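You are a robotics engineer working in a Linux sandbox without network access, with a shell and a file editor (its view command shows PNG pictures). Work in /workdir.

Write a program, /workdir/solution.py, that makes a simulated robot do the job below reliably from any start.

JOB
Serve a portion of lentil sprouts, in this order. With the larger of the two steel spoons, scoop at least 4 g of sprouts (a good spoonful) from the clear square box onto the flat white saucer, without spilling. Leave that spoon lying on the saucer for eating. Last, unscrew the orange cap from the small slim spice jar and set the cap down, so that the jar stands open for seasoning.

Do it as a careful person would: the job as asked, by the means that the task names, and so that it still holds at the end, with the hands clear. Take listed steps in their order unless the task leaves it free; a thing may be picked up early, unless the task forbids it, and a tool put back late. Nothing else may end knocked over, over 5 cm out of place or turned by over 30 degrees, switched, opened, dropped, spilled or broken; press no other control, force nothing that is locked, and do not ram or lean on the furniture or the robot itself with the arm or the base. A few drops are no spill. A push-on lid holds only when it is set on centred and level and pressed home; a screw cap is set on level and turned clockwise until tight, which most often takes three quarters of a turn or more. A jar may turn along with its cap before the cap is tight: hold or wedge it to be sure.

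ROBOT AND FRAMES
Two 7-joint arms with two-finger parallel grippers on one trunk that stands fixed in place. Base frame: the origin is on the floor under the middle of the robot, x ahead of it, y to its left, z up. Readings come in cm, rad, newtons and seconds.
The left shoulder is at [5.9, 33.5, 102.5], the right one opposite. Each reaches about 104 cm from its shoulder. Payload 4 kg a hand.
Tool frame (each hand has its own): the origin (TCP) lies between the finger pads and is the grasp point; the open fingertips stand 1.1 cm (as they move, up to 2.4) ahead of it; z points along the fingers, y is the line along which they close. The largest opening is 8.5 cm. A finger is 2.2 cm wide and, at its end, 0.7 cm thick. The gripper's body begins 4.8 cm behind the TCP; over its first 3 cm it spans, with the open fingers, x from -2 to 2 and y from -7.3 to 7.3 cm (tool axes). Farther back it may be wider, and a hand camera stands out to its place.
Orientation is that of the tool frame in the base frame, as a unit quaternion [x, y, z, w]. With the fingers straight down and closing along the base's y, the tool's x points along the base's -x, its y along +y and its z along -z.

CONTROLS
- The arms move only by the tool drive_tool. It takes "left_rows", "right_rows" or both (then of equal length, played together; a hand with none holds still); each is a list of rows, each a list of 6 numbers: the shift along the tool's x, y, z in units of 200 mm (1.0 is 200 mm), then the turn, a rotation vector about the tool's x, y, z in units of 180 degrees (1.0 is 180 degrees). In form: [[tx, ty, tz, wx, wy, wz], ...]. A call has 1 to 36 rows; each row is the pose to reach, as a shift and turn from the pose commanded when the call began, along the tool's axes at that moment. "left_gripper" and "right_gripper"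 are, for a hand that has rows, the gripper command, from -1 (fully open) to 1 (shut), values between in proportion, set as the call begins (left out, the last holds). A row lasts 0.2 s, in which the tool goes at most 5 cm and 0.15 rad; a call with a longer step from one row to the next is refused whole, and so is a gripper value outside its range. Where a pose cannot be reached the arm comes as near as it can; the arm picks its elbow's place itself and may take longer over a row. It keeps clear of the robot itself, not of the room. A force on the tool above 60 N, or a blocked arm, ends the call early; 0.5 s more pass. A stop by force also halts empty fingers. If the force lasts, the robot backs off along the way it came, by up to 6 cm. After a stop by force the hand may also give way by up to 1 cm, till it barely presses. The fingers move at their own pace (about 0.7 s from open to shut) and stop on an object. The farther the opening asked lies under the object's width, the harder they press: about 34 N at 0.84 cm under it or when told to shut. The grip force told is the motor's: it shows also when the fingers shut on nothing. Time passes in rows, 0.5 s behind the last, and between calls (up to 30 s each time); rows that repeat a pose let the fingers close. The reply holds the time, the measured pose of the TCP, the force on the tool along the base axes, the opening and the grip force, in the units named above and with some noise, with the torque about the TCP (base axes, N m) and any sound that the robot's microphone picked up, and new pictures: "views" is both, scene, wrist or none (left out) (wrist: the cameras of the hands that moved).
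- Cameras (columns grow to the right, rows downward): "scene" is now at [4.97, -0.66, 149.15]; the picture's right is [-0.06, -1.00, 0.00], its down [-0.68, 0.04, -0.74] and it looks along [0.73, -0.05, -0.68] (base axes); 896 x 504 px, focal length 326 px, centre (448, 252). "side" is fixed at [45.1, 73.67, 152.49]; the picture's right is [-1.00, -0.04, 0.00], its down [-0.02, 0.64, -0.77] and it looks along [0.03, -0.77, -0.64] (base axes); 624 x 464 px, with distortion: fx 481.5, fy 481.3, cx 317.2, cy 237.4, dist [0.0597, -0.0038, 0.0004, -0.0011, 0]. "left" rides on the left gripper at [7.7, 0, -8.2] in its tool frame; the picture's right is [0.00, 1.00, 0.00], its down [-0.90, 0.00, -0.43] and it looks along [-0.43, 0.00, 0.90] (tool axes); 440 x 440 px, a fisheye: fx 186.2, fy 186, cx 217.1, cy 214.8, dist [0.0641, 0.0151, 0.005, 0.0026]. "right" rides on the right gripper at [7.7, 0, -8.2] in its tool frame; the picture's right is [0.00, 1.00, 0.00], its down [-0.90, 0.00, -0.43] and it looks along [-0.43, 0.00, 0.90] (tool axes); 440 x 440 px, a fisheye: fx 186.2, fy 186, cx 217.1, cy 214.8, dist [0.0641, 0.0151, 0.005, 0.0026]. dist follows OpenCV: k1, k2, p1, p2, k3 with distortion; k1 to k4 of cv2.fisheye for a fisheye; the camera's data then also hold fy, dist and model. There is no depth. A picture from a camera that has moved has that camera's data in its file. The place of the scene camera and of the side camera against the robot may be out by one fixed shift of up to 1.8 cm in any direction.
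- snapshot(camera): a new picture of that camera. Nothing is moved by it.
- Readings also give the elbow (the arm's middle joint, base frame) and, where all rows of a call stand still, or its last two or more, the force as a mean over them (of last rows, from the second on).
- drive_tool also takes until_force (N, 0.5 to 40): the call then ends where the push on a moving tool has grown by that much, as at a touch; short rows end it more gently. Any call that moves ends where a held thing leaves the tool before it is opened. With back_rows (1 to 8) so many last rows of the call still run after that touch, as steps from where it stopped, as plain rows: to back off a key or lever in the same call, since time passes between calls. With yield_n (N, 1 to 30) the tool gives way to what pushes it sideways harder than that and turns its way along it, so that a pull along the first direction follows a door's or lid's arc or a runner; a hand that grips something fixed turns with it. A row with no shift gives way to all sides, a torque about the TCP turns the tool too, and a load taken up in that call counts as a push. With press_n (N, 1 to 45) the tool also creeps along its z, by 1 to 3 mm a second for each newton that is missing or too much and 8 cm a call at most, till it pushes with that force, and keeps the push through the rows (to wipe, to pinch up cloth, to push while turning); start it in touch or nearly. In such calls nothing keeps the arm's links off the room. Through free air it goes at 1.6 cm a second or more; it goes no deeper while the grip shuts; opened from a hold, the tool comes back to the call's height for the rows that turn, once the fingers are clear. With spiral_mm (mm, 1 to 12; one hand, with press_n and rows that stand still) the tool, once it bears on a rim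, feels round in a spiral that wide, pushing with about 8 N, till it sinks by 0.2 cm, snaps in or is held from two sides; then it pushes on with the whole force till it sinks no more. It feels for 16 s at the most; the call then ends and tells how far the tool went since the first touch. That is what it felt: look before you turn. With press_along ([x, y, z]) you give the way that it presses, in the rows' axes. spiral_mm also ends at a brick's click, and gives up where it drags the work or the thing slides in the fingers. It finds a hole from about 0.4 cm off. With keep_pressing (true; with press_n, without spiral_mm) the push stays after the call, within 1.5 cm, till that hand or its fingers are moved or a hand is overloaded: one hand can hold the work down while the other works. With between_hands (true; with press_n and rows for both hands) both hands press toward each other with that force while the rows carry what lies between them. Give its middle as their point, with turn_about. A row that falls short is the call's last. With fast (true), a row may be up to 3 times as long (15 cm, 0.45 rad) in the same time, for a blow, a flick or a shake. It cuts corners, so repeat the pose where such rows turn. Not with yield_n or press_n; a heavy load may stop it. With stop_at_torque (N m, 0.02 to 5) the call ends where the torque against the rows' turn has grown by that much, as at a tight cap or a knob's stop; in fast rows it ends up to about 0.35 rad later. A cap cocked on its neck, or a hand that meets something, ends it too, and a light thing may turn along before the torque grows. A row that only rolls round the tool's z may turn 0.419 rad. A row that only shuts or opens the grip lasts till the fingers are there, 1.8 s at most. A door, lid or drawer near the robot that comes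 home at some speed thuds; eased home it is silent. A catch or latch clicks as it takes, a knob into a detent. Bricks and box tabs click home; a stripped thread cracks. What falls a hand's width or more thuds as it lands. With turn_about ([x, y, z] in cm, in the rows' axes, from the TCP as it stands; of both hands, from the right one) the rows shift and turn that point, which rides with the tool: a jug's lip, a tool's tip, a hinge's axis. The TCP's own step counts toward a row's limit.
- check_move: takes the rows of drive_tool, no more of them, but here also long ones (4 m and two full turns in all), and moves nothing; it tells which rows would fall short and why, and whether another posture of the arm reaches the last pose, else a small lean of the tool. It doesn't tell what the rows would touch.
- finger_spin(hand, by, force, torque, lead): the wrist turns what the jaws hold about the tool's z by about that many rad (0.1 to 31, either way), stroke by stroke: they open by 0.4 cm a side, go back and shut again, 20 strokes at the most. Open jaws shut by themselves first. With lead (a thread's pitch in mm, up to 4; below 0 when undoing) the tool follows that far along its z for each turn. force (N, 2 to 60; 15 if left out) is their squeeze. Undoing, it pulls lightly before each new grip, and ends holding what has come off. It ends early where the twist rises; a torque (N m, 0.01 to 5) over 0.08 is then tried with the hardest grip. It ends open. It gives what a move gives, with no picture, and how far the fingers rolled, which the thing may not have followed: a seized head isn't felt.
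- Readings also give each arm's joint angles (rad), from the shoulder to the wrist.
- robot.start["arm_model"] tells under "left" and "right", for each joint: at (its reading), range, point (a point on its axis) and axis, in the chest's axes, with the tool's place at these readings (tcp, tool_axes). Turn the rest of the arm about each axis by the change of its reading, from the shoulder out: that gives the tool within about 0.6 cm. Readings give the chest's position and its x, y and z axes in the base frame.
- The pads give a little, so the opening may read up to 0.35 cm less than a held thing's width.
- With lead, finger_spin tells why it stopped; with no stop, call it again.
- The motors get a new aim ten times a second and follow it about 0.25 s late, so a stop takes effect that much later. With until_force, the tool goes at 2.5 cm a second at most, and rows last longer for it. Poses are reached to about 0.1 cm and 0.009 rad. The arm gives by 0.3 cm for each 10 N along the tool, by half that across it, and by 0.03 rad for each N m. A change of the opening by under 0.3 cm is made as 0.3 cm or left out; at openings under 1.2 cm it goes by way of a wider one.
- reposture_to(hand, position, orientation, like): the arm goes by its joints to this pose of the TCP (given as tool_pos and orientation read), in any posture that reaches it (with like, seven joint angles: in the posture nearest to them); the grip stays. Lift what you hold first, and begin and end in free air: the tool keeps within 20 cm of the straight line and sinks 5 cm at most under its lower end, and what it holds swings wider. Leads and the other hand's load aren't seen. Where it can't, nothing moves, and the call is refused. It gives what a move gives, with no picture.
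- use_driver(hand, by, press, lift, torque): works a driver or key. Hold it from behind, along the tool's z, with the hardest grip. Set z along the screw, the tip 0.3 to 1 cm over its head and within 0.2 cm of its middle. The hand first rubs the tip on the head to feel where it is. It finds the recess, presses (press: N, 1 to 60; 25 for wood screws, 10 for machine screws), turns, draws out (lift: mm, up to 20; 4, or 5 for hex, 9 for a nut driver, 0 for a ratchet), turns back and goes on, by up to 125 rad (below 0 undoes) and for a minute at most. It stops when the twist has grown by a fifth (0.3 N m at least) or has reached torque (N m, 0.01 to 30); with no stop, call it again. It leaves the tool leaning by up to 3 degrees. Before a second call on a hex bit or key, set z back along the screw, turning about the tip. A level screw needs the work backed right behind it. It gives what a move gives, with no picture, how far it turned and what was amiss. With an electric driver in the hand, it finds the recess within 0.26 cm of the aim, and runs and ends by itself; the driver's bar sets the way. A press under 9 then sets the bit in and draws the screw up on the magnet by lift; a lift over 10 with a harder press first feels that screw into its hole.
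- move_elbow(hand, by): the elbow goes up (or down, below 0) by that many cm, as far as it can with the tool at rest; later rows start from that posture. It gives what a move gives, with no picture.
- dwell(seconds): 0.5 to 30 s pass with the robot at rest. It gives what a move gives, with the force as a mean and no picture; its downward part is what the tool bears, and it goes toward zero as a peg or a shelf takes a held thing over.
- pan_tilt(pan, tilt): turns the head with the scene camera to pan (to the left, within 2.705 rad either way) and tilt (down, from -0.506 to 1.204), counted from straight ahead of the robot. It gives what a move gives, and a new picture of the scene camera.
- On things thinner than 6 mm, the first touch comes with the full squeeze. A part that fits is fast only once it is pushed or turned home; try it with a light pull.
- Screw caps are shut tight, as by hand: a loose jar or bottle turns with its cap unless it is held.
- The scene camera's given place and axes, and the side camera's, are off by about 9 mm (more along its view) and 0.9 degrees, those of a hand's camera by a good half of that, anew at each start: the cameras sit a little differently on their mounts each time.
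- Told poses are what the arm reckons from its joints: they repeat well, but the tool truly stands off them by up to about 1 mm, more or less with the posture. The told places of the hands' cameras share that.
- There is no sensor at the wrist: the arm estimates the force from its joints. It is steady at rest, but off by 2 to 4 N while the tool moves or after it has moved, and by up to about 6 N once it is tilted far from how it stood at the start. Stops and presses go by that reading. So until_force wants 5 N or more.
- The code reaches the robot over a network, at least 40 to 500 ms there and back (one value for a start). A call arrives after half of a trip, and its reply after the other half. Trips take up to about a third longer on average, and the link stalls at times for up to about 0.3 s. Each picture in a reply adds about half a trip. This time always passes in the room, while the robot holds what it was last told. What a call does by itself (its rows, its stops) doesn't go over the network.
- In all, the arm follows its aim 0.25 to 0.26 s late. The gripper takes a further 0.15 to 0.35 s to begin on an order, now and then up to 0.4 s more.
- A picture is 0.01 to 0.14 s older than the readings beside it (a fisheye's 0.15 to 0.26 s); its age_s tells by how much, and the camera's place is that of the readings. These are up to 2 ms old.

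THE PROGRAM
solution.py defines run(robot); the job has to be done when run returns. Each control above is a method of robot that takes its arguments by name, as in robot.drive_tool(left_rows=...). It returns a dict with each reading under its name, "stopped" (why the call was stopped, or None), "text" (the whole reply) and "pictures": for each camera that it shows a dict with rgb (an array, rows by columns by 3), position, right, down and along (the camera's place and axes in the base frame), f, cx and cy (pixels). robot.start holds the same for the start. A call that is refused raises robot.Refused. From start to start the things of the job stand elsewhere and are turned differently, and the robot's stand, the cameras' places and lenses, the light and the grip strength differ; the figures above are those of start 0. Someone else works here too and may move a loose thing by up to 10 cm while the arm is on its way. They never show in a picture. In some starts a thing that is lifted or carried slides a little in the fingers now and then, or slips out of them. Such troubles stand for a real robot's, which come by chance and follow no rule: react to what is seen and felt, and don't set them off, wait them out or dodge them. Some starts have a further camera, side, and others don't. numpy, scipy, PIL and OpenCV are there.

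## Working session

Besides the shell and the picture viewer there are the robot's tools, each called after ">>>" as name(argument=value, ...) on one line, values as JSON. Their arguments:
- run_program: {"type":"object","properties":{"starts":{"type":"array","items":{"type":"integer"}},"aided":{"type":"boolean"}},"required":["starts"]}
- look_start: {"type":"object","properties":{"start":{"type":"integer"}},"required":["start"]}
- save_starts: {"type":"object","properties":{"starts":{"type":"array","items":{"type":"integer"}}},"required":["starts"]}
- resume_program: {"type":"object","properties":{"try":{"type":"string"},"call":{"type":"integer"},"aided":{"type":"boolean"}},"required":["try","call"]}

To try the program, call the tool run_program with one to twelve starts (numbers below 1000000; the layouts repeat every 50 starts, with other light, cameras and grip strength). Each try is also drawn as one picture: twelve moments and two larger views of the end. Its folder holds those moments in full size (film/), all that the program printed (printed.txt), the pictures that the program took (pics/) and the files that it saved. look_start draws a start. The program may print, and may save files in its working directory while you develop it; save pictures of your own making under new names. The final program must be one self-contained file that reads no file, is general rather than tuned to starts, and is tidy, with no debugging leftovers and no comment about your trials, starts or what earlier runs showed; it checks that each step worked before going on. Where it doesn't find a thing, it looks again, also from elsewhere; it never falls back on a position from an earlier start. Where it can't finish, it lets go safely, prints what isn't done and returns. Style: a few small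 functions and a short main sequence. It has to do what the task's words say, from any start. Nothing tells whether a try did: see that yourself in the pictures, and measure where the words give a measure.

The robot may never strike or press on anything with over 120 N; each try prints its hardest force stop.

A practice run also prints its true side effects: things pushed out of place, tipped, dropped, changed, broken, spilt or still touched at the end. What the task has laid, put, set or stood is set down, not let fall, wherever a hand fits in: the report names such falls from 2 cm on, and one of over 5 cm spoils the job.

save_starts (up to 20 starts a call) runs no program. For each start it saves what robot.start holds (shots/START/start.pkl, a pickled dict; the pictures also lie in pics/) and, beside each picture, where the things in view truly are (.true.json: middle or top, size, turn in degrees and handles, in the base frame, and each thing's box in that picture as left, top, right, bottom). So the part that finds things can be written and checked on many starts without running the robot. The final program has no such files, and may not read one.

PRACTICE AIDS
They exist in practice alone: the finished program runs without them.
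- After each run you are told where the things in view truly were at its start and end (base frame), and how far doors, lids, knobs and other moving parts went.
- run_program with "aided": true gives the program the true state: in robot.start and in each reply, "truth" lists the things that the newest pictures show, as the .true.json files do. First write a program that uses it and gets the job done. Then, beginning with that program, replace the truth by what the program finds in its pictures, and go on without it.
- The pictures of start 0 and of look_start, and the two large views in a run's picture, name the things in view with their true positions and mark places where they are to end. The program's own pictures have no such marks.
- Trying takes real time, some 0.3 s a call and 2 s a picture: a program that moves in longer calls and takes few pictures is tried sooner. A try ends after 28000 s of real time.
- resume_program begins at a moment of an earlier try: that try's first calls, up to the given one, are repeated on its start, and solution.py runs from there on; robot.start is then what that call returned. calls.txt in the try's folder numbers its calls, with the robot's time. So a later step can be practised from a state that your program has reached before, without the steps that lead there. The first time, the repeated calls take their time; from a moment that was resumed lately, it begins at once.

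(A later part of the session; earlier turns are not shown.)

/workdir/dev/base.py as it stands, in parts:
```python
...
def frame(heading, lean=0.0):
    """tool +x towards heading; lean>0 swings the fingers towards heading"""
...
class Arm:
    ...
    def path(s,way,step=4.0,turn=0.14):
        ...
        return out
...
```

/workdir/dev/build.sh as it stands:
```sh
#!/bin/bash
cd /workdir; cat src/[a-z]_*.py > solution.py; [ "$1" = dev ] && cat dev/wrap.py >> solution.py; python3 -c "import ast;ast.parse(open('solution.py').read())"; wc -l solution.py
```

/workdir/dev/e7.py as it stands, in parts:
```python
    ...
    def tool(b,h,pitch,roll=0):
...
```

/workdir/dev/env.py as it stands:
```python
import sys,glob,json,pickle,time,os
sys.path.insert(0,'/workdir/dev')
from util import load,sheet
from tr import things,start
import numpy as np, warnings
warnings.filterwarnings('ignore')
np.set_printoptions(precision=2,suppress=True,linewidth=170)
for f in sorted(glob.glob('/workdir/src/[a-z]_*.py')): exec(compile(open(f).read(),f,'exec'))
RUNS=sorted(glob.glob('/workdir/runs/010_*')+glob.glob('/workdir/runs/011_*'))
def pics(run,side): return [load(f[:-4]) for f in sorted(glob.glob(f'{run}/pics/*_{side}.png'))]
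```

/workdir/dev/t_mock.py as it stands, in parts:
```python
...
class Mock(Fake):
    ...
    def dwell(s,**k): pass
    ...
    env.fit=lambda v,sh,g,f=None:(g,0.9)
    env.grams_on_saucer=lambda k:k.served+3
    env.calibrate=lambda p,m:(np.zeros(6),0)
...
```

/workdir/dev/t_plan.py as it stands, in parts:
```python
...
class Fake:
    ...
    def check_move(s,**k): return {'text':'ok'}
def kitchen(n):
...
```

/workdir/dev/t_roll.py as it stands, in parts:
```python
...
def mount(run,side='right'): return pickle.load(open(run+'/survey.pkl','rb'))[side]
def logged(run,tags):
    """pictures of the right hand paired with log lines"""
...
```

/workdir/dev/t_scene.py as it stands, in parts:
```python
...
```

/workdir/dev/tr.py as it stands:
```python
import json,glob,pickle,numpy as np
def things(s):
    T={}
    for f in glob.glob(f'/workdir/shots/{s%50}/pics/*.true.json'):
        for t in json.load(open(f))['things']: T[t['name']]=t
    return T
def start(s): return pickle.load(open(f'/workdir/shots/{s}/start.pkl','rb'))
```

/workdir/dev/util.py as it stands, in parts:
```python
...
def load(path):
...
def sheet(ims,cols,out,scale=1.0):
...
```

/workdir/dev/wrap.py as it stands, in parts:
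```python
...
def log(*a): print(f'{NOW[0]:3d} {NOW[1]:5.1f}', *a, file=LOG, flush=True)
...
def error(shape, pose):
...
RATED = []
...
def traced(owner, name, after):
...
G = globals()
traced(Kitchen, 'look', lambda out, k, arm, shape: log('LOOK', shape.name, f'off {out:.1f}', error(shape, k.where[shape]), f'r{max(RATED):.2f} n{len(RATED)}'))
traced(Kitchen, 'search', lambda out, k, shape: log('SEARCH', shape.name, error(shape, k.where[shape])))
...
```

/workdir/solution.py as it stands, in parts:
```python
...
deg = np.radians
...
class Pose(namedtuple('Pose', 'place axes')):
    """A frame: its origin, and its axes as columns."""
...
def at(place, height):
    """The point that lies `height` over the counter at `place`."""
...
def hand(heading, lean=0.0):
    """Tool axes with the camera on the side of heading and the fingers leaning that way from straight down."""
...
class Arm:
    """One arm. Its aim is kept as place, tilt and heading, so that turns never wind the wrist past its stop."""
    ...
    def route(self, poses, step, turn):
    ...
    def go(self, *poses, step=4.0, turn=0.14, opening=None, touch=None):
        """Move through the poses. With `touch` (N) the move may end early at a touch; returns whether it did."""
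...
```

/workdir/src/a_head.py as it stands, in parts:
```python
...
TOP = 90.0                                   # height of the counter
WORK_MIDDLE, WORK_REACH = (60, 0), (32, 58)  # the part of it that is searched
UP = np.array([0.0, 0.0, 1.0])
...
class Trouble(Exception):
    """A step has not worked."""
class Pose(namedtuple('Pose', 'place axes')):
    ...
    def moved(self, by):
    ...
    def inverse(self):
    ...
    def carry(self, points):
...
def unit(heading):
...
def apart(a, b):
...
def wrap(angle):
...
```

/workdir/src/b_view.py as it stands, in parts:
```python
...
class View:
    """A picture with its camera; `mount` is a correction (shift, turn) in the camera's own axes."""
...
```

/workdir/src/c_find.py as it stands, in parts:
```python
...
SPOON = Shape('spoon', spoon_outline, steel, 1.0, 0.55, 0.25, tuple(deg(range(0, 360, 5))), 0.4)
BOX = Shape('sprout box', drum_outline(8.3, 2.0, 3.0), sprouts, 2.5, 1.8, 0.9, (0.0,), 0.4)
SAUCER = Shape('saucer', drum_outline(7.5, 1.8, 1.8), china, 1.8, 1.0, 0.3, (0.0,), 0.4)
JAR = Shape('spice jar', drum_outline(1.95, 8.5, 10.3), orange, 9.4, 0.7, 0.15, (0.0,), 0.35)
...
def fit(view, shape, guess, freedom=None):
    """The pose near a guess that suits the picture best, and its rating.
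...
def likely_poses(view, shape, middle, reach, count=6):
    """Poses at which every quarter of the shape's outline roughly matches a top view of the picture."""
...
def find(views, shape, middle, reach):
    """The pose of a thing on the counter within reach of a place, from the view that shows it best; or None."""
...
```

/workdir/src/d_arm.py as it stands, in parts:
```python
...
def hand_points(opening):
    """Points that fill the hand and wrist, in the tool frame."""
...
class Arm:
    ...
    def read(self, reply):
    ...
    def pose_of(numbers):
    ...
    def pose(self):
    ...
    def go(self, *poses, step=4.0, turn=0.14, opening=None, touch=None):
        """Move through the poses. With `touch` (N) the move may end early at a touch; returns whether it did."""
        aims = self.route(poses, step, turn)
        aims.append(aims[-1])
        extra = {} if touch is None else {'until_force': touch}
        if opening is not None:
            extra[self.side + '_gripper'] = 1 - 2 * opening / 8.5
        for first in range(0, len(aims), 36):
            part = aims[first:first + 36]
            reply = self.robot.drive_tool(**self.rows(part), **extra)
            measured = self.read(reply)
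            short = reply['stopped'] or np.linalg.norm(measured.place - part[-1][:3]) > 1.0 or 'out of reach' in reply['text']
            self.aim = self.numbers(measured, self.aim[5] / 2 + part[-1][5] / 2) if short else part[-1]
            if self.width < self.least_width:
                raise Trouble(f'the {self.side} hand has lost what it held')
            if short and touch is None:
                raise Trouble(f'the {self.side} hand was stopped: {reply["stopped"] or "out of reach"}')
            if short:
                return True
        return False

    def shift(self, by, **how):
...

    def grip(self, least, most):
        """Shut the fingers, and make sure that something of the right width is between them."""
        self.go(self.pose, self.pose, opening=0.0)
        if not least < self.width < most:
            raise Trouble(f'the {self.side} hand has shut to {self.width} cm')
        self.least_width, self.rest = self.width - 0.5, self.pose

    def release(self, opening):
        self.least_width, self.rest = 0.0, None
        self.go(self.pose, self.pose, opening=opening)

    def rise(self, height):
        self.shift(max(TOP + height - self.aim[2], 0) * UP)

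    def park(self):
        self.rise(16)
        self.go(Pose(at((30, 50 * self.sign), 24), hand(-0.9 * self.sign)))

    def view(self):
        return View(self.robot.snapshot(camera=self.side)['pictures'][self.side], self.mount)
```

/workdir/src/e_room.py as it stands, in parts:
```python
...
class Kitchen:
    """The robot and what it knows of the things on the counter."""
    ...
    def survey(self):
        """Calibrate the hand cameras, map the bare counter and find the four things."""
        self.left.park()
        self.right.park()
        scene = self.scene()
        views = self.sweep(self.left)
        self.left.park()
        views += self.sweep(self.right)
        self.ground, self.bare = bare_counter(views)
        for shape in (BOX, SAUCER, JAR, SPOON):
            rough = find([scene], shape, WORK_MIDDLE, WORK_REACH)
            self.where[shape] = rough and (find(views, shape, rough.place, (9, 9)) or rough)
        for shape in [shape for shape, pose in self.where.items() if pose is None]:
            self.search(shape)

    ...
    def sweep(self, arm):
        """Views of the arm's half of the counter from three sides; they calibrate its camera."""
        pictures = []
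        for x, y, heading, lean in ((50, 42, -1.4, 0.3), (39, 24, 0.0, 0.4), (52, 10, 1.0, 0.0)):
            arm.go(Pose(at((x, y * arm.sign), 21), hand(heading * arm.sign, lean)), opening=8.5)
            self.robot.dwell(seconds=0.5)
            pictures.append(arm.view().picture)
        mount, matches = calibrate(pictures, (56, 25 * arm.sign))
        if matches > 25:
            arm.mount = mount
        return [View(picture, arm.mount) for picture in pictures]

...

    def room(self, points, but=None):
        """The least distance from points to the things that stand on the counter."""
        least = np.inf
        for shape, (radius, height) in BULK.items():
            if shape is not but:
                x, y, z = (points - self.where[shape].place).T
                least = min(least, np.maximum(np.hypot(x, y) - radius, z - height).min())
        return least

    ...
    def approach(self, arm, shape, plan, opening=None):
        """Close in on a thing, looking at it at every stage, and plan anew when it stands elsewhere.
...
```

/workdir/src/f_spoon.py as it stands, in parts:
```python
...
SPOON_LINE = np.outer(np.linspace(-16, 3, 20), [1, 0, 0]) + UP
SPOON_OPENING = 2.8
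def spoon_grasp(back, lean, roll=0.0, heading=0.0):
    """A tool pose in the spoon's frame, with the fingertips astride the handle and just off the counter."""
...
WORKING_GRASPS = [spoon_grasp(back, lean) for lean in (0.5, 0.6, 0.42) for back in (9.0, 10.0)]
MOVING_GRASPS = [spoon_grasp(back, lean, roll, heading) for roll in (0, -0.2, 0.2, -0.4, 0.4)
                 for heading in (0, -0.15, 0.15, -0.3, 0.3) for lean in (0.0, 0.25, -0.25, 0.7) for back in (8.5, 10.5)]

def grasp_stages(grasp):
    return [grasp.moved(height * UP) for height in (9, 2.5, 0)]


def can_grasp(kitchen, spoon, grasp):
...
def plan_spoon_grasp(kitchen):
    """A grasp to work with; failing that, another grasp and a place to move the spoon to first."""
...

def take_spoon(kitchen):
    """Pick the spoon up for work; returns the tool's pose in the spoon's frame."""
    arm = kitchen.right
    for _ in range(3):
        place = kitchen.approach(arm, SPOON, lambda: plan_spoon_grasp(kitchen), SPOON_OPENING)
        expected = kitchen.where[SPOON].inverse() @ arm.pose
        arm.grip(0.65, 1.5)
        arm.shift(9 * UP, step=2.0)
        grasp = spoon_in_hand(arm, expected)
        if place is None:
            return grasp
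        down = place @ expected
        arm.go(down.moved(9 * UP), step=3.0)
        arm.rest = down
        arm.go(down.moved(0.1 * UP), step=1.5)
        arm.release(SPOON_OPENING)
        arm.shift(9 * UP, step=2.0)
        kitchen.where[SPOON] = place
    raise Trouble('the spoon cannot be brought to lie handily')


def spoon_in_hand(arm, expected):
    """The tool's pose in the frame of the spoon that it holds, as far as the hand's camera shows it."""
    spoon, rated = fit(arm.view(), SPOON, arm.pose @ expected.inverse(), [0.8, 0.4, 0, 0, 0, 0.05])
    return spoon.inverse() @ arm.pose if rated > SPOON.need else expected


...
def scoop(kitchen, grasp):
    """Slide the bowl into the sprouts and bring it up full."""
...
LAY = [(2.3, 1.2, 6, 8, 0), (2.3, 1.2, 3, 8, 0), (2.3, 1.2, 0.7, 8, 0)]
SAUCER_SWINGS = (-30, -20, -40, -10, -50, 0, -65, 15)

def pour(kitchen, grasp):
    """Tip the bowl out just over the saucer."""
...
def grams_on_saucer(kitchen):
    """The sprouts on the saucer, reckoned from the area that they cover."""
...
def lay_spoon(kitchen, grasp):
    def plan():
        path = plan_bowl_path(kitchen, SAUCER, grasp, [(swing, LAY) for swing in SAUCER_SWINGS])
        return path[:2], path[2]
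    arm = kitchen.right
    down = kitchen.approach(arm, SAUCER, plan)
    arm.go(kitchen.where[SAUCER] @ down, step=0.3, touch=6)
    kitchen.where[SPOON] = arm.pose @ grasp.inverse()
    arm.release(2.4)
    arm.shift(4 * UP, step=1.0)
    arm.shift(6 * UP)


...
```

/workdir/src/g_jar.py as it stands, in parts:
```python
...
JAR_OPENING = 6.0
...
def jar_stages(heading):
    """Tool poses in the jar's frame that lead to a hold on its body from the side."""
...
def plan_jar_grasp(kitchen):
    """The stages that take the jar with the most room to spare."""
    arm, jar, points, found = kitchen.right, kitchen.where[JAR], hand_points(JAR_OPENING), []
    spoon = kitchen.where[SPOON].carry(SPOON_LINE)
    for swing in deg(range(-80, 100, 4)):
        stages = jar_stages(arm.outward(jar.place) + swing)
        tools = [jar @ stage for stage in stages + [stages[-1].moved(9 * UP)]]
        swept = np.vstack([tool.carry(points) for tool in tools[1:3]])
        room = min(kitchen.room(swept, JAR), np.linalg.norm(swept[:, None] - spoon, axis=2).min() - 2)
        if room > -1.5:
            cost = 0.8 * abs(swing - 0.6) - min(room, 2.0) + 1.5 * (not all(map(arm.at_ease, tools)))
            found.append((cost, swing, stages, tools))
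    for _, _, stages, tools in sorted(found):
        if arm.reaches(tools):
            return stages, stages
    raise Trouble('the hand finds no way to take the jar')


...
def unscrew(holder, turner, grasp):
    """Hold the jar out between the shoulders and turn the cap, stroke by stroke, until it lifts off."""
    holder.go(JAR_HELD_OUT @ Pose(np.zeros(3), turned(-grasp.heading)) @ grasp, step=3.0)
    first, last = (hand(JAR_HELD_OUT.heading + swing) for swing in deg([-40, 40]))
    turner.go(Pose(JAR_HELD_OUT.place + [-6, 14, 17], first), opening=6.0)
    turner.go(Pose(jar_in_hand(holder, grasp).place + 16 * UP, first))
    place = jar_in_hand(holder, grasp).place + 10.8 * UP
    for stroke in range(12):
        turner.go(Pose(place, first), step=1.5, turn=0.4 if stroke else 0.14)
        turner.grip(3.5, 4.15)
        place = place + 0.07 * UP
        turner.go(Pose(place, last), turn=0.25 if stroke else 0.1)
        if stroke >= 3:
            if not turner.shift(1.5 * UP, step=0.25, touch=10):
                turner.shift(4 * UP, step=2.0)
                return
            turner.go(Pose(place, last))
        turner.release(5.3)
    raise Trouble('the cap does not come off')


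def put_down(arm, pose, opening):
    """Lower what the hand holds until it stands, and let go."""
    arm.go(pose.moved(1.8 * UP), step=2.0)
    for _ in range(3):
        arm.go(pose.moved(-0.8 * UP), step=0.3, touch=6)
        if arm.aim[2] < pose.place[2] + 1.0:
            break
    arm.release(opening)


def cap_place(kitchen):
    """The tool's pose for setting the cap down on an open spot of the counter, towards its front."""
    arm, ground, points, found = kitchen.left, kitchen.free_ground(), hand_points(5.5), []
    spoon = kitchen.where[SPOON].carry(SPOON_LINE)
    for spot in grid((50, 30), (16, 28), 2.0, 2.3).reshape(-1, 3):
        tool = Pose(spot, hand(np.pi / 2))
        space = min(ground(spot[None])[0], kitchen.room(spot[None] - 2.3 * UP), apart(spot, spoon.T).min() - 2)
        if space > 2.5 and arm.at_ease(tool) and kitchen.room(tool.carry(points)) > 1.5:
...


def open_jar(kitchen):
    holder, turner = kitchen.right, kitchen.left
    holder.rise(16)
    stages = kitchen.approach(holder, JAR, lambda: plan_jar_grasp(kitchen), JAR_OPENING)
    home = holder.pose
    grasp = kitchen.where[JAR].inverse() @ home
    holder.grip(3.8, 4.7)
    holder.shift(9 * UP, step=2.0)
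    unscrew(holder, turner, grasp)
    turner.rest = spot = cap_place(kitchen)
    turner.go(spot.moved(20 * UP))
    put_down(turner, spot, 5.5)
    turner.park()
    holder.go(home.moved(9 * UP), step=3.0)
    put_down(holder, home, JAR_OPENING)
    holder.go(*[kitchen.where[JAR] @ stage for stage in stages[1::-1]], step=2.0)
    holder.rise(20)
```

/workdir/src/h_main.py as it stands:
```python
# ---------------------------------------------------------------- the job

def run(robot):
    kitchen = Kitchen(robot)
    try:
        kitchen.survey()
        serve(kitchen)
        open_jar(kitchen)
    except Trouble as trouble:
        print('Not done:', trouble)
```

```bash
cd /workdir && for n in 13 23; do grep -e 'SURVEY spoon' -e check -e 'PLAN spoon' runs/012_start$n/log.txt | cut -c1-170 | uniq -c | head -8; grep 'go r' runs/012_start$n/log.txt | sed -n 4,7p | cut -c1-140; done
```

```text
      1  25  41.2 SURVEY spoon true [50.2, -8.1, 90.9] y-171.0 t0 err [0.09 0.54 0.  ] 0deg
      6  25  41.2   check right hand would fall short: row 3, 4, 7, 8 (row 3: joint 6, 7 at its end (1 is at the shoulder); short by 0.4
      2  25  41.2   check right hand would fall short: row 3, 4, 7, 8 (row 3: joint 6, 7 at its end (1 is at the shoulder); short by 0.5
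      4  25  41.2   check right hand would fall short: row 3, 4, 7, 8 (row 3: joint 6, 7 at its end (1 is at the shoulder); short by 0.3
      1  25  41.2   check right hand would fall short: row 7, 8 (row 7: joint 6, 7 at its end (1 is at the shoulder); short by 1.7 cm an
      1  25  41.2   check right hand would fall short: row 7, 8 (row 7: joint 6, 7 at its end (1 is at the shoulder); short by 1.0 cm an
      1  25  41.2   check right hand would fall short: row 7, 8 (row 7: joint 6, 7 at its end (1 is at the shoulder); short by 2.6 cm an
      1  25  41.2   check right hand would fall short: row 7, 8 (row 7: joint 6, 7 at its end (1 is at the shoulder); short by 2.0 cm an
 20  35.8   go r 15 [ 39.   -23.99 111.  ] w 8.53 F [-1. -1.  0.] Tz 0.04 q [ 0.16  1.07 -0.44] el 144  
 23  40.1   go r 12 [ 51.98 -10.01 110.93] w 8.53 F [-1. -0.  1.] Tz -0.2 q [ 0.02  1.65 -1.47] el 139  
 26  61.0   go r 30 [ 52.32  -7.25 101.36] w 2.77 F [ 0. -0.  0.] Tz 0.09 q [0.52 1.47 2.13] el 135  
 28  63.9   go r 5 [52.23 -7.58 94.84] w 2.77 F [-2.  1.  0.] Tz 0.1 q [0.56 1.31 2.1 ] el 134  
      1  25  44.5 SURVEY spoon true [65.4, -18.0, 90.9] y138.0 t0 err [ 0.25 -0.31  0.  ] 1deg
      2  25  44.5   check right hand would fall short: row 3, 4, 5, 6 (row 3: joint 6, 7 at its end (1 is at the shoulder); short by 0.8
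      2  25  44.5   check right hand would fall short: row 3, 4, 5, 6 (row 3: joint 6, 7 at its end (1 is at the shoulder); short by 0.9
      4  25  44.5   check right hand would fall short: row 4, 5, 6, 7 (row 4: joint 7 at its end (1 is at the shoulder); short by 0.4 cm
      2  25  44.5   check right hand would fall short: row 3, 4, 5, 6 (row 3: joint 6, 7 at its end (1 is at the shoulder); short by 1.0
      2  25  44.5   check right hand would fall short: row 3, 4, 5, 6 (row 3: joint 6, 7 at its end (1 is at the shoulder); short by 1.1
      2  25  44.5   check right hand would fall short: row 3, 4, 5, 6 (row 3: joint 7 at its end (1 is at the shoulder); short by 0.7 cm
      2  25  44.5   check right hand would fall short: row 3, 4, 5, 6 (row 3: joint 7 at its end (1 is at the shoulder); short by 0.8 cm
 20  39.0   go r 15 [ 38.98 -24.03 110.99] w 8.51 F [-1.  1.  0.] Tz -0.16 q [ 0.05  1.06 -0.31] el 144  
 23  43.4   go r 12 [ 51.93  -9.96 110.91] w 8.51 F [0. 0. 0.] Tz 0.0 q [ 0.21  1.66 -1.61] el 139  
 26  63.6   go r 24 [ 67.13 -19.62 101.38] w 2.81 F [-2.  2.  1.] Tz -0.31 q [0.73 1.73 1.63] el 127  
 28  65.5   go r 5 [ 67.16 -19.69  94.81] w 2.81 F [-1. -0.  1.] Tz -0.04 q [0.72 1.55 1.57] el 126  
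```

```bash
cd /workdir && cat src/[a-e]_*.py > solution.py; cat >> solution.py <<'E'
def run(robot):
    arm = Arm(robot, 'right')
    arm.go(Pose(at((52, -10), 21), hand(-1.0)))
    for xy, h in (((67, -19.6), 138), ((52, -8), 189), ((50, -35), 125)):
        goal = [Pose(at(xy, 12), hand(deg(h))), Pose(at(xy, 3), hand(deg(h)))]
        rows = arm.rows(arm.route(goal, 40, 1.2))
        print(np.round(rows['right_rows'], 2)[:, 5], robot.check_move(**rows)['text'][:90])
        for r in rows['right_rows']:
            r[3:] = (Rotation.from_rotvec(np.array(r[3:]) * np.pi).as_rotvec() / np.pi).tolist()
        print('  wrapped', robot.check_move(**rows)['text'][:90])
    arm.go(Pose(at((67, -19.6), 12), hand(deg(138)))); print(robot.dwell(seconds=0.5)['right_joint angles'])
E
```

```text
(no output)
```

>>> run_program(starts=[0], aided=true)

```text
start 0: the program ran to its end; ended at 14 s after 9 calls; force stops 0; side effects: none; picture: runs/016_start0/film.png
truly, at the start (base frame, cm): spoon middle [51.6, -15.6, 90.9], turned -35.0 degrees; sprout box middle [56.0, 3.1, 93.3], turned -90.0 degrees; saucer middle [51.6, 31.1, 90.9], turned 74.0 degrees; spice jar middle [74.3, -0.3, 95.0], turned -140.0 degrees; lid middle [74.3, -0.3, 99.4], turned -140.0 degrees
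truly, at the end (base frame, cm): spoon middle [51.6, -15.6, 90.9], turned -35.0 degrees; sprout box middle [56.0, 3.1, 93.3], turned -90.0 degrees; saucer middle [51.6, 31.1, 90.9], turned 74.0 degrees; spice jar middle [74.3, -0.3, 95.0], turned -140.0 degrees; kitchen scale middle [77.5, -33.2, 90.9], turned -90.0 degrees; lid middle [74.3, -0.3, 99.4], turned -140.0 degrees; kitchen scale tare button middle [68.9, -38.7, 91.9], slid to -0.0 (shut 0.0, open 0.2); cereal bowl middle [76.0, -53.0, 93.4], turned -90.0 degrees; box lid middle [100.0, -8.0, 90.5], turned -90.0 degrees; jar lid middle [105.0, -28.5, 97.4], turned -90.0 degrees; dial middle [100.0, -40.0, 94.8], turned to 0.0 degrees (shut 0.0, open 355.0); lentil jar middle [105.0, -28.5, 93.9], turned -90.0 degrees; kitchen timer middle [100.0, -40.0, 91.7], turned -90.0 degrees
truly, parts that move: kitchen scale tare button slides from 0 (shut) to 2 (open) mm: -0 at the start, -0 to -0 on the way, -0 at the end; dial turns from 0 (shut) to 355 (open) degrees: 0 at the start, 0 to 0 on the way, 0 at the end
[-0.36 -0.72 -1.08 -1.08] every row is in reach
  wrapped right hand would fall short: row 3, 4 (row 3: joint 6, 7 at its end (1 is at the shoulder)
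[-0.34 -0.68 -1.03 -1.37 -1.37] every row is in reach
  wrapped right hand would fall short: row 3, 4 (row 3: joint 6, 7 at its end (1 is at the shoulder)
[-0.34 -0.68 -1.01 -1.01] every row is in reach
  wrapped every row is in reach
[0.211, 0.827, -0.007, 0.679, 0.005, 1.634, 2.192]
```

```bash
cd /workdir && cat dev/t_roll.py | head -30 | cut -c1-200; cat > dev/t_tea.py <<'E'
from env import *
for run in sorted(glob.glob('/workdir/runs/'+sys.argv[1]+'_*')):
    S=pickle.load(open(run+'/survey.pkl','rb'))
    views=[View(pics(run,'scene')[0])]+[View(p,S[s]) for s in('left','right') for p in pics(run,s)[:3]]
    for sh in (SPOON,JAR,SAUCER,BOX):
        true=S['where'][sh.name][0]; t=time.time(); good=[];bad=[]
        for v in views:
            f=[fit(v,sh,g) for g in likely_poses(v,sh,WORK_MIDDLE,WORK_REACH)]
            good.append(max([r for p,r in f if apart(p.place,true)<3],default=0)); bad.append(max([(r,tuple(p.place[:2].round())) for p,r in f if apart(p.place,true)>=3],default=(0,0)))
        print(run[-7:],sh.name[:6],np.array(good),'false %.2f'%max(bad)[0],np.array(max(bad)[1]),np.argmax([b[0] for b in bad]),'%.0fs'%(time.time()-t))
E
cd dev; ls ../runs/012_start3/pics | head -12 | tr '\n' ' '; python3 t_tea.py 012
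```

```text
from t_scene import *
import re
def mount(run,side='right'): return pickle.load(open(run+'/survey.pkl','rb'))[side]
def logged(run,tags):
    """pictures of the right hand paired with log lines"""
    L=[l for l in open(run+'/log.txt') if re.search('LOOK|INHAND|GRAMS',l)]
    P=pics(run,'right'); return [(p,l) for p,l in zip(P[len(P)-len(L):],L) if re.search(tags,l)]
def truepose(l):
    m=re.search(r'true \[(.*?)\] y(\S+) t(\d+)',l); c=np.array(eval(m[1])); y=deg(float(m[2]))
    return Pose(c+6.5*unit(y)-0.9*UP,turned(y)),int(m[3])
if __name__=='__main__':
  ims=[]
  for run in sorted(glob.glob('/workdir/runs/012*')):
    o=run[-7:]
    for p,l in logged(run,'(LOOK|INHAND) spoon'):
        v=View(p,mount(run)); g,t=truepose(l)
        pose,r=fit(v,SPOON,g,[.5,.5,0,0.3,0,0.05]); o+=f' | {"H" if "INHAND" in l else ""}t{t}:{np.degrees(np.arcsin(pose.axes[2,1])):.0f} r{r:.1f}'
    print(o)
    ims+=[p['rgb'][40:280,110:350] for p,l in logged(run,'GRAMS')]
  sheet(ims,6,'/tmp/a.png',1.1)
000_left.json 000_left.png 000_right.json 000_right.png 000_scene.json 000_scene.png 000_side.json 000_side.png 007_scene.json 007_scene.png 010_left.json 010_left.png start10 spoon [0.   0.   0.   0.   0.   0.4  0.26] false 0.37 [88. 20.] 0 18s
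start10 spice  [0.61 0.37 0.69 0.   0.31 0.   0.  ] false 0.44 [76. 25.] 2 0s
start10 saucer [0.77 0.86 0.92 0.78 0.   0.   0.88] false 0.30 [ 74. -42.] 1 0s
start10 sprout [0.61 0.31 0.   0.63 0.41 0.61 0.81] false 0.80 [51. -3.] 5 0s
start13 spoon [0.73 0.29 0.   0.48 0.57 0.51 0.48] false 0.32 [62. 56.] 1 18s
start13 spice  [0.71 0.59 0.75 0.73 0.   0.   0.  ] false 0.63 [57. 17.] 0 0s
start13 saucer [0.43 0.87 0.65 0.7  0.85 0.   0.  ] false 0.28 [ 64. -39.] 4 0s
start13 sprout [0.51 0.79 0.58 0.98 1.   0.   0.51] false 0.56 [43.  4.] 2 0s
start23 spoon [0.55 0.42 0.   0.66 0.   0.48 0.72] false 0.36 [89. 23.] 4 18s
start23 spice  [0.66 0.65 0.74 0.72 0.   0.   0.  ] false 0.39 [58. 33.] 1 0s
start23 saucer [0.9  0.89 0.97 0.64 0.   0.   0.89] false 0.52 [ 81. -39.] 4 0sTraceback (most recent call last):
  File "/workdir/dev/t_tea.py", line 10, in <module>
    print(run[-7:],sh.name[:6],np.array(good),'false %.2f'%max(bad)[0],np.array(max(bad)[1]),np.argmax([b[0] for b in bad]),'%.0fs'%(time.time()-t))
                                                           ~~~^^^^^
TypeError: '>' not supported between instances of 'tuple' and 'int'
```

```bash
cd /workdir && grep -e SURVEY -e SEARCH runs/012_start10/log.txt | cut -c1-120; cat > /tmp/s.py <<'E'
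import sys; sys.path.insert(0,'/workdir/dev')
from env import *
run='/workdir/runs/012_start10'
sheet([pics(run,'scene')[1]['rgb'][60:500,230:670]]+[p['rgb'] for p in pics(run,'right')[1:4]],4,'/tmp/a.png',0.8)
E
python3 /tmp/s.py
```

```text
 45  89.0 SEARCH spoon true [76.8, -22.8, 90.9] y-102.0 t0 err [-0.51 -0.35  0.  ] 1deg
 45  89.0 SURVEY sprout box true [50.5, -6.7, 93.3] y86.0 t0 err [-0.06 -0.09  0.  ]
 45  89.0 SURVEY saucer true [47.5, 19.5, 90.9] y136.0 t0 err [ 0.02 -0.1   0.  ]
 45  89.0 SURVEY spice jar true [78.8, 23.0, 99.4] y51.0 t0 err [0.09 0.12 0.  ]
 45  89.0 SURVEY spoon true [76.8, -22.8, 90.9] y-102.0 t0 err [-0.51 -0.35  0.  ] 1deg
```

View /tmp/a.png

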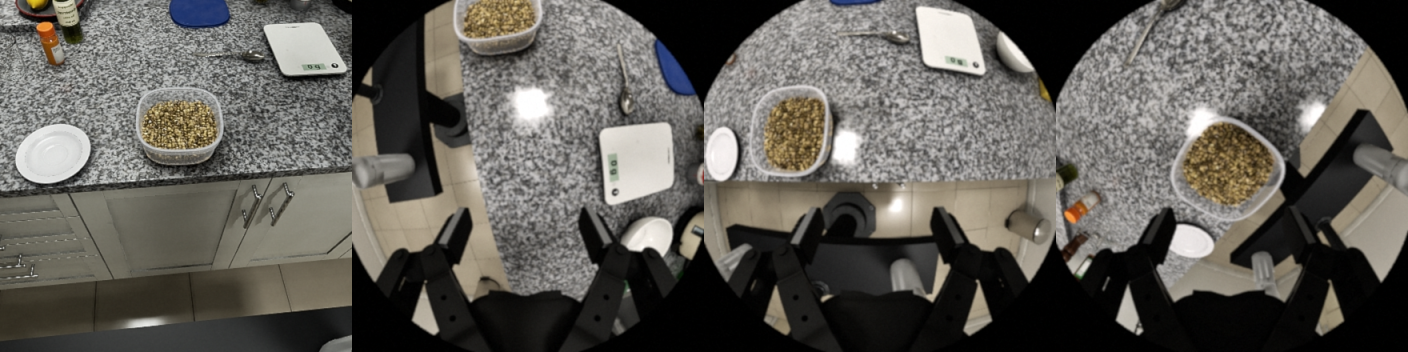

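```bash
cd /workdir && for n in 3 10 13 23 28 36; do grep -e 'LOOK spoon' runs/012_start$n/log.txt | sed 's/ err.*//; s/.*true//' | uniq | tr '\n' ';'; echo; done; grep -A3 -B3 'left the tool' runs/012_start28/log.txt | cut -c1-260; grep -e 'PLAN spoon' runs/012_start10/log.txt | cut -c1-200
```

```text
 [45.8, -41.4, 90.9] y162.0 t0; [49.1, -40.5, 90.9] y-43.0 t17;
 [76.8, -22.8, 90.9] y-102.0 t0; [84.9, -18.4, 90.9] y-104.0 t17;
 [50.2, -8.1, 90.9] y-171.0 t0;
 [65.4, -18.0, 90.9] y138.0 t0;
 [65.0, -16.0, 90.9] y18.0 t0; [57.1, -15.4, 90.9] y21.0 t17;
 [36.8, -26.3, 90.9] y150.0 t0;
 36  72.9   go r 3 [ 53.67 -16.71  92.64] w 2.88 F [ 0. -0.  0.] Tz 0.21 q [ 0.12  0.27 -0.07] el 142  
 37  72.9 LOOK spoon off 0.1 true [57.1, -15.4, 90.9] y21.0 t17 err [-0.19 -0.03  0.  ] -1deg r1.06 n1
 38  75.2   go r 3 [ 53.68 -16.71  92.69] w 0.99 F [1. 0. 2.] Tz 0.13 q [ 0.12  0.27 -0.07] el 142  
 39  76.7   go r 6 [ 53.66 -16.64 100.88] w 0.0 F [ 1.  0. -1.] Tz -0.07 q [ 0.06  0.54 -0.02] el 144 stopped in row 5 (right hand): the held thing left the tool; the commanded pose is now the measured one 
 39  76.7 TEXT time: 76.7 | left_tool_pos: [30.0, 49.97, 113.99] | left_orientation: [0.901, -0.434, 0.0, 0.0] | left_wrist_force: [1.4, -0.3, -0.2] | left_torque: [0.12, 0.12, 0.07] | left_grip_width: 8.51 | left_grasp_force: 0.1 | left_joint angles: [0.567, 
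 39  76.7 TROUBLE the right hand has lost what it held
 39  76.7 END {'spoon': ([56.0, -15.0, 90.9], 25.0, 14), 'sprout box': ([48.0, 3.0, 93.3], -90.0, 0), 'saucer': ([53.5, 25.9, 90.9], -129.0, 0), 'spice jar': ([61.0, 11.0, 95.0], 4.0, 0), 'lid': ([61.0, 11.0, 99.4], 4.0, 0)}
 45  89.0 PLAN spoon [-8.5  -0.39  2.75] [ 0.    0.2  -0.98] (array([ 70., -24.,  90.]), 8)
 50 107.9 PLAN spoon [-7.85 -0.99  3.2 ] [-0.25  0.38 -0.89] (array([ 66., -24.,  90.]), 9)
```

```bash
cd /workdir && cat > dev/t_nudge.py <<'E'
from t_plan import *
from collections import Counter
rng=np.random.default_rng(0); C=Counter(); C0=Counter()
def kind(k):
    s=k.where[SPOON]
    if any(can_grasp(k,s,g) for g in WORKING_GRASPS): return 'work'
    for roll,head in [(0,0),(.2,0),(0,.15),(.2,.15),(.3,0),(.4,0),(.4,.15),(.55,0),(0.2,.3)]:
        for back in (8.5,10.5,7,12):
          for lean in (0,.25,-.25,.5,-.5,.7):
            for a in {roll,-roll}:
              for b in {head,-head}:
                if can_grasp(k,s,spoon_grasp(back,lean,a,b)): return f'r{roll} h{head}'
    return 'none'
for n in range(40):
    k=kitchen(n); s=k.where[SPOON]; o=kind(k); C0[o]+=1
    if o not in('work','r0 h0'): print(n,o,s.place[:2],round(np.degrees(s.heading)))
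    for _ in range(15):
        k.where[SPOON]=p=s.moved(rng.uniform(5,10)*unit(rng.uniform(0,7)))
        line=p.carry(SPOON_LINE)
        if k.room(line)<1 or line[:,0].min()<k.where[BOX].place[0]-20: continue
        C[kind(k)]+=1
print(C0,C)
E
cd dev && python3 t_nudge.py
```

```text
10 r0.2 h0 [ 75.45 -29.16] -102
33 r0.2 h0 [ 32.94 -35.48] -174
Counter({'work': 29, 'r0 h0': 9, 'r0.2 h0': 2}) Counter({'work': 329, 'r0 h0': 161, 'r0.2 h0': 23, 'r0.2 h0.15': 6})
```

```bash
cd /workdir/dev && cat > /tmp/s.py <<'E'
import sys; sys.path.insert(0,'/workdir/dev')
from t_roll import *
ims=[]
for n in (3,36,10):
    run=f'/workdir/runs/012_start{n}'
    for p,l in logged(run,'INHAND spoon')[:2]:
        print(n,l[:150].strip()); v=View(p,mount(run)); ims.append(p['rgb'])
sheet(ims,5,'/tmp/a.png',0.62)
E
python3 /tmp/s.py
```

```text
3 34  65.4 INHAND spoon true [45.9, -41.3, 99.8] y157.0 t11 err [ 0.25 -0.03  0.1 ] 1deg r0.00 shift [-0.08  0.74  0.  ]
3 47  87.0 INHAND spoon true [49.1, -40.5, 99.8] y-41.0 t17 err [-0.23 -0.08  0.1 ] 0deg r0.77 shift [0.13 0.23 0.  ]
36 34  69.0 INHAND spoon true [36.9, -26.3, 99.8] y150.0 t0 err [0.19 0.06 0.1 ] 1deg r0.80 shift [ 0.24 -0.1   0.  ]
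10 59 116.5 INHAND spoon true [84.8, -18.4, 99.8] y-105.0 t17 err [-0.22  0.04  0.1 ] 1deg r0.74 shift [-0.23  0.02  0.  ]
```

View /tmp/a.png

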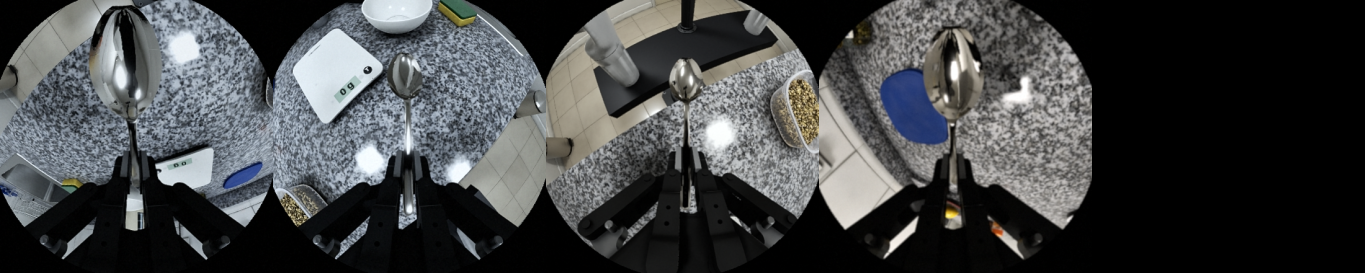

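```bash
cd /workdir && python3 - <<'E'
def sub(p, old, new):
    s=open(p).read(); assert s.count(old)==1,(p,old,s.count(old)); open(p,'w').write(s.replace(old,new))
def between(p, a, b, new):
    s=open(p).read(); i=s.index(a); j=s.index(b,i) if b else len(s); open(p,'w').write(s[:i]+new+s[j:])

# arm
between('src/d_arm.py','    def grip(','    def rise(','''    def grip(self, least, most):
        """Shut the fingers, and make sure that something of the right width is between them."""
        self.go(self.pose, self.pose, opening=0.0)
        if not least < self.width < most:
            raise Trouble(f'the {self.side} hand has shut to {self.width} cm')
        self.least_width = self.width - 0.5

    def release(self, gap=1.7):
        self.least_width, self.rest = 0.0, None
        self.go(self.pose, self.pose, opening=min(self.width + gap, 8.5))

    def put_down(self, carry_height):
        """Carry what the hand holds to its resting place, lower it until it stands, and let go."""
        self.rise(self.rest.place[2] - TOP + carry_height)
        self.go(self.rest.moved(carry_height * UP), step=3.0)
        self.go(self.rest.moved(1.8 * UP), step=2.0)
        for _ in range(3):
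            self.go(self.rest.moved(-0.8 * UP), step=0.3, touch=6)
            if self.aim[2] < self.rest.place[2] + 1.0:
                break
        self.release()
        self.shift(4 * UP, step=1.5)

''')
sub('src/d_arm.py','''            if self.width < self.least_width:
                raise''','''            if self.width < self.least_width:
                self.least_width, self.rest = 0.0, None
                raise''')
sub('src/d_arm.py','''        self.shift(max(TOP + height - self.aim[2], 0) * UP)
''','''        if self.aim[2] < TOP + height - 0.1:
            self.shift((TOP + height - self.aim[2]) * UP, step=2.5)
''')

# room
sub('src/e_room.py','''            self.where[shape] = rough and (find(views, shape, rough.place, (9, 9)) or rough)
''','''            near = rough and find(views, shape, rough.place, (9, 9))
            self.where[shape] = near or find(views, shape, WORK_MIDDLE, WORK_REACH) or rough
''')
sub('src/e_room.py','''from three sides; they''','''from several sides; they''')
sub('src/e_room.py','''((50, 42, -1.4, 0.3), (39, 24, 0.0, 0.4), (52, 10, 1.0, 0.0)):''','''((50, 42, -1.4, 0.3), (39, 24, 0.0, 0.4), (52, 10, 1.0, 0.0), (63, 18, 0.0, 0.4)):''')
sub('src/e_room.py','''    def room(self, points''','''    def let_go(self):
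        """Put down whatever the hands still hold, and take them out of the way."""
        for arm in (self.left, self.right):
            try:
                if arm.rest is None:
                    arm.release()
                else:
                    arm.put_down(12)
                arm.park()
            except (Trouble, self.robot.Refused) as trouble:
                print('While letting go:', trouble)

    def room(self, points''')

# spoon
between('src/f_spoon.py','MOVING_GRASPS =','def grasp_stages','''MOVING_GRASPS = [spoon_grasp(back, lean, side * roll, other_side * heading)
                 for roll, heading in ((0, 0), (0.2, 0), (0.3, 0), (0.2, 0.15), (0.4, 0), (0.3, 0.3))
                 for lean in (0.25, 0.0, 0.5, -0.25, 0.7) for back in (8.5, 10.5, 7.0, 12.0)
                 for side in (1, -1)[:1 + bool(roll)] for other_side in (1, -1)[:1 + bool(heading)]]


''')
between('src/f_spoon.py','def take_spoon','def spoon_in_hand','''def carry_height(kitchen, grasp, goal):
    """How high the spoon has to be carried on its way to a goal."""
    arm = kitchen.right
    points = np.vstack([hand_points(1.0), grasp.inverse().carry(SPOON_LINE)])
    tools = [arm.pose_of(aim).moved(3 * UP) for aim in arm.route([goal], 2.0, 0.15)]
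    return 3 if all(kitchen.room(tool.carry(points)) > 2.5 for tool in tools) else 9


def take_spoon(kitchen):
    """Pick the spoon up for work; returns the tool's pose in the spoon's frame."""
    arm = kitchen.right
    for _ in range(3):
        place = kitchen.approach(arm, SPOON, lambda: plan_spoon_grasp(kitchen), SPOON_OPENING)
        grasp = kitchen.where[SPOON].inverse() @ arm.pose
        arm.grip(0.65, 1.5)
        arm.rest = arm.pose if place is None else place @ grasp
        if place is None:
            arm.shift(9 * UP, step=2.0)
            return spoon_in_hand(arm, grasp)
        arm.put_down(carry_height(kitchen, grasp, arm.rest))
        arm.rise(11)
        kitchen.where[SPOON] = place
    raise Trouble('the spoon cannot be brought to lie handily')


''')
between('src/f_spoon.py','POUR =','SAUCER_SWINGS','''POUR = [(0, 1, 9.5, -8, 0), (0, 1, 4.5, -4, 0), (0, 1.4, 3.4, 0, 0), (-0.7, 1.6, 3.2, 22, 42), (-1, 1.8, 3.4, 30, 55),
        (-1, 2.2, 3.8, 35, 68), (-1, 2.7, 5, 35, 68), (1.5, 5, 6, 5, 0)]
LAY = [(2.8, 1.4, 6, 8, 0), (2.8, 1.4, 3, 8, 0), (2.8, 1.4, 0.7, 8, 0)]
''')
between('src/f_spoon.py','    arm.release(2.4)',None,'''    arm.release(1.4)
    arm.shift(4 * UP, step=1.0)
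    arm.shift(6 * UP)
    kitchen.served = grams_on_saucer(kitchen) and kitchen.served


GRAMS_PER_CM2 = 0.4


def serve(kitchen):
    grasp = take_spoon(kitchen)
    for spoonful in itertools.count():
        if kitchen.served >= 4.6:
            break
        if spoonful == 4:
            raise Trouble('too few sprouts reach the saucer')
        scoop(kitchen, grasp)
        pour(kitchen, grasp)
        kitchen.served = grams_on_saucer(kitchen)
        kitchen.right.rise(14)
    lay_spoon(kitchen, grasp)


''')

# jar
between('src/g_jar.py','def put_down','def cap_place','')
sub('src/g_jar.py','turner.release(5.3)','turner.release(1.5)')
sub('src/g_jar.py','return stages, stages','return stages, None')
between('src/g_jar.py','def open_jar',None,'''def open_jar(kitchen):
    holder, turner = kitchen.right, kitchen.left
    holder.rise(16)
    kitchen.approach(holder, JAR, lambda: plan_jar_grasp(kitchen), JAR_OPENING)
    grasp = kitchen.where[JAR].inverse() @ holder.pose
    holder.grip(3.8, 4.7)
    holder.rest = holder.pose
    holder.shift(9 * UP, step=2.0)
    unscrew(holder, turner, grasp)
    turner.rest = cap_place(kitchen)
    turner.put_down(20)
    turner.view()
    turner.park()
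    holder.put_down(9)
    holder.go(kitchen.where[JAR] @ jar_stages(grasp.heading)[0], step=2.0)
    holder.view()
    holder.rise(20)


''')
open('src/h_main.py','w').write('''# ---------------------------------------------------------------- the job

def attempt(kitchen, step):
    """Do a step, and start it afresh with empty hands when it goes wrong; returns whether it got done."""
    for _ in range(4):
        try:
            step(kitchen)
            return True
        except (Trouble, kitchen.robot.Refused) as trouble:
            print('Trouble:', trouble)
            kitchen.let_go()
    return False


def run(robot):
    kitchen = Kitchen(robot)
    if not attempt(kitchen, Kitchen.survey):
        print('Not done: the things were not found, so nothing is served and the jar is shut.')
    elif not attempt(kitchen, serve):
        print('Not done: the sprouts are not served with the spoon on the saucer, and the jar is shut.')
    elif not attempt(kitchen, open_jar):
        print('Not done: the sprouts are served, but the jar does not stand open with its cap set down.')
''')
sub('dev/wrap.py',"""traced(Kitchen, 'look', lambda out, k, arm, shape: log('LOOK', shape.name, f'off {out:.1f}', error(shape, k.where[shape]), f'r{max(RATED):.2f} n{len(RATED)}'))""",
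"""def held(arm):
    t = TRUTH.get('spoon')
    return f"| held {arm.pose.inverse().carry(np.array(t['centre']))} t{t['tilt']}" if t and arm.rest else ''
traced(Kitchen, 'look', lambda out, k, arm, shape: log('LOOK', shape.name, f'off {out:.1f}', error(shape, k.where[shape]), f'r{max(RATED):.2f} n{len(RATED)}', held(arm)))
traced(Arm, 'view', lambda out, arm: log('  VIEW', arm.side))""")
E
dev/build.sh dev; cd dev; sed -i 's/env.grams_on_saucer=lambda k:k.served+3/env.grams_on_saucer=lambda k:k.served+5/' t_mock.py; python3 t_mock.py 0 3 13 23 2>&1 | tail -8 | cut -c1-150
```

```text
943 solution.py
0 35 84 158 72 [ 30.   50.  114.   -0.    0.   -0.9] [ 71.55  -7.81 110.     1.18  -0.43   1.22]
3 35 108 183 83 [ 30.   50.  114.   -0.    0.   -0.9] [ 75.29  -7.82 110.     1.09  -0.63   1.05]
13 35 107 182 83 [ 30.   50.  114.   -0.    0.   -0.9] [ 62.36  10.02 110.     1.25  -0.09   1.5 ]
23 37 106 185 83 [ 30.   50.  114.   -0.    0.   -0.9] [ 53.01  33.61 110.     0.06  -1.26   0.05]
```

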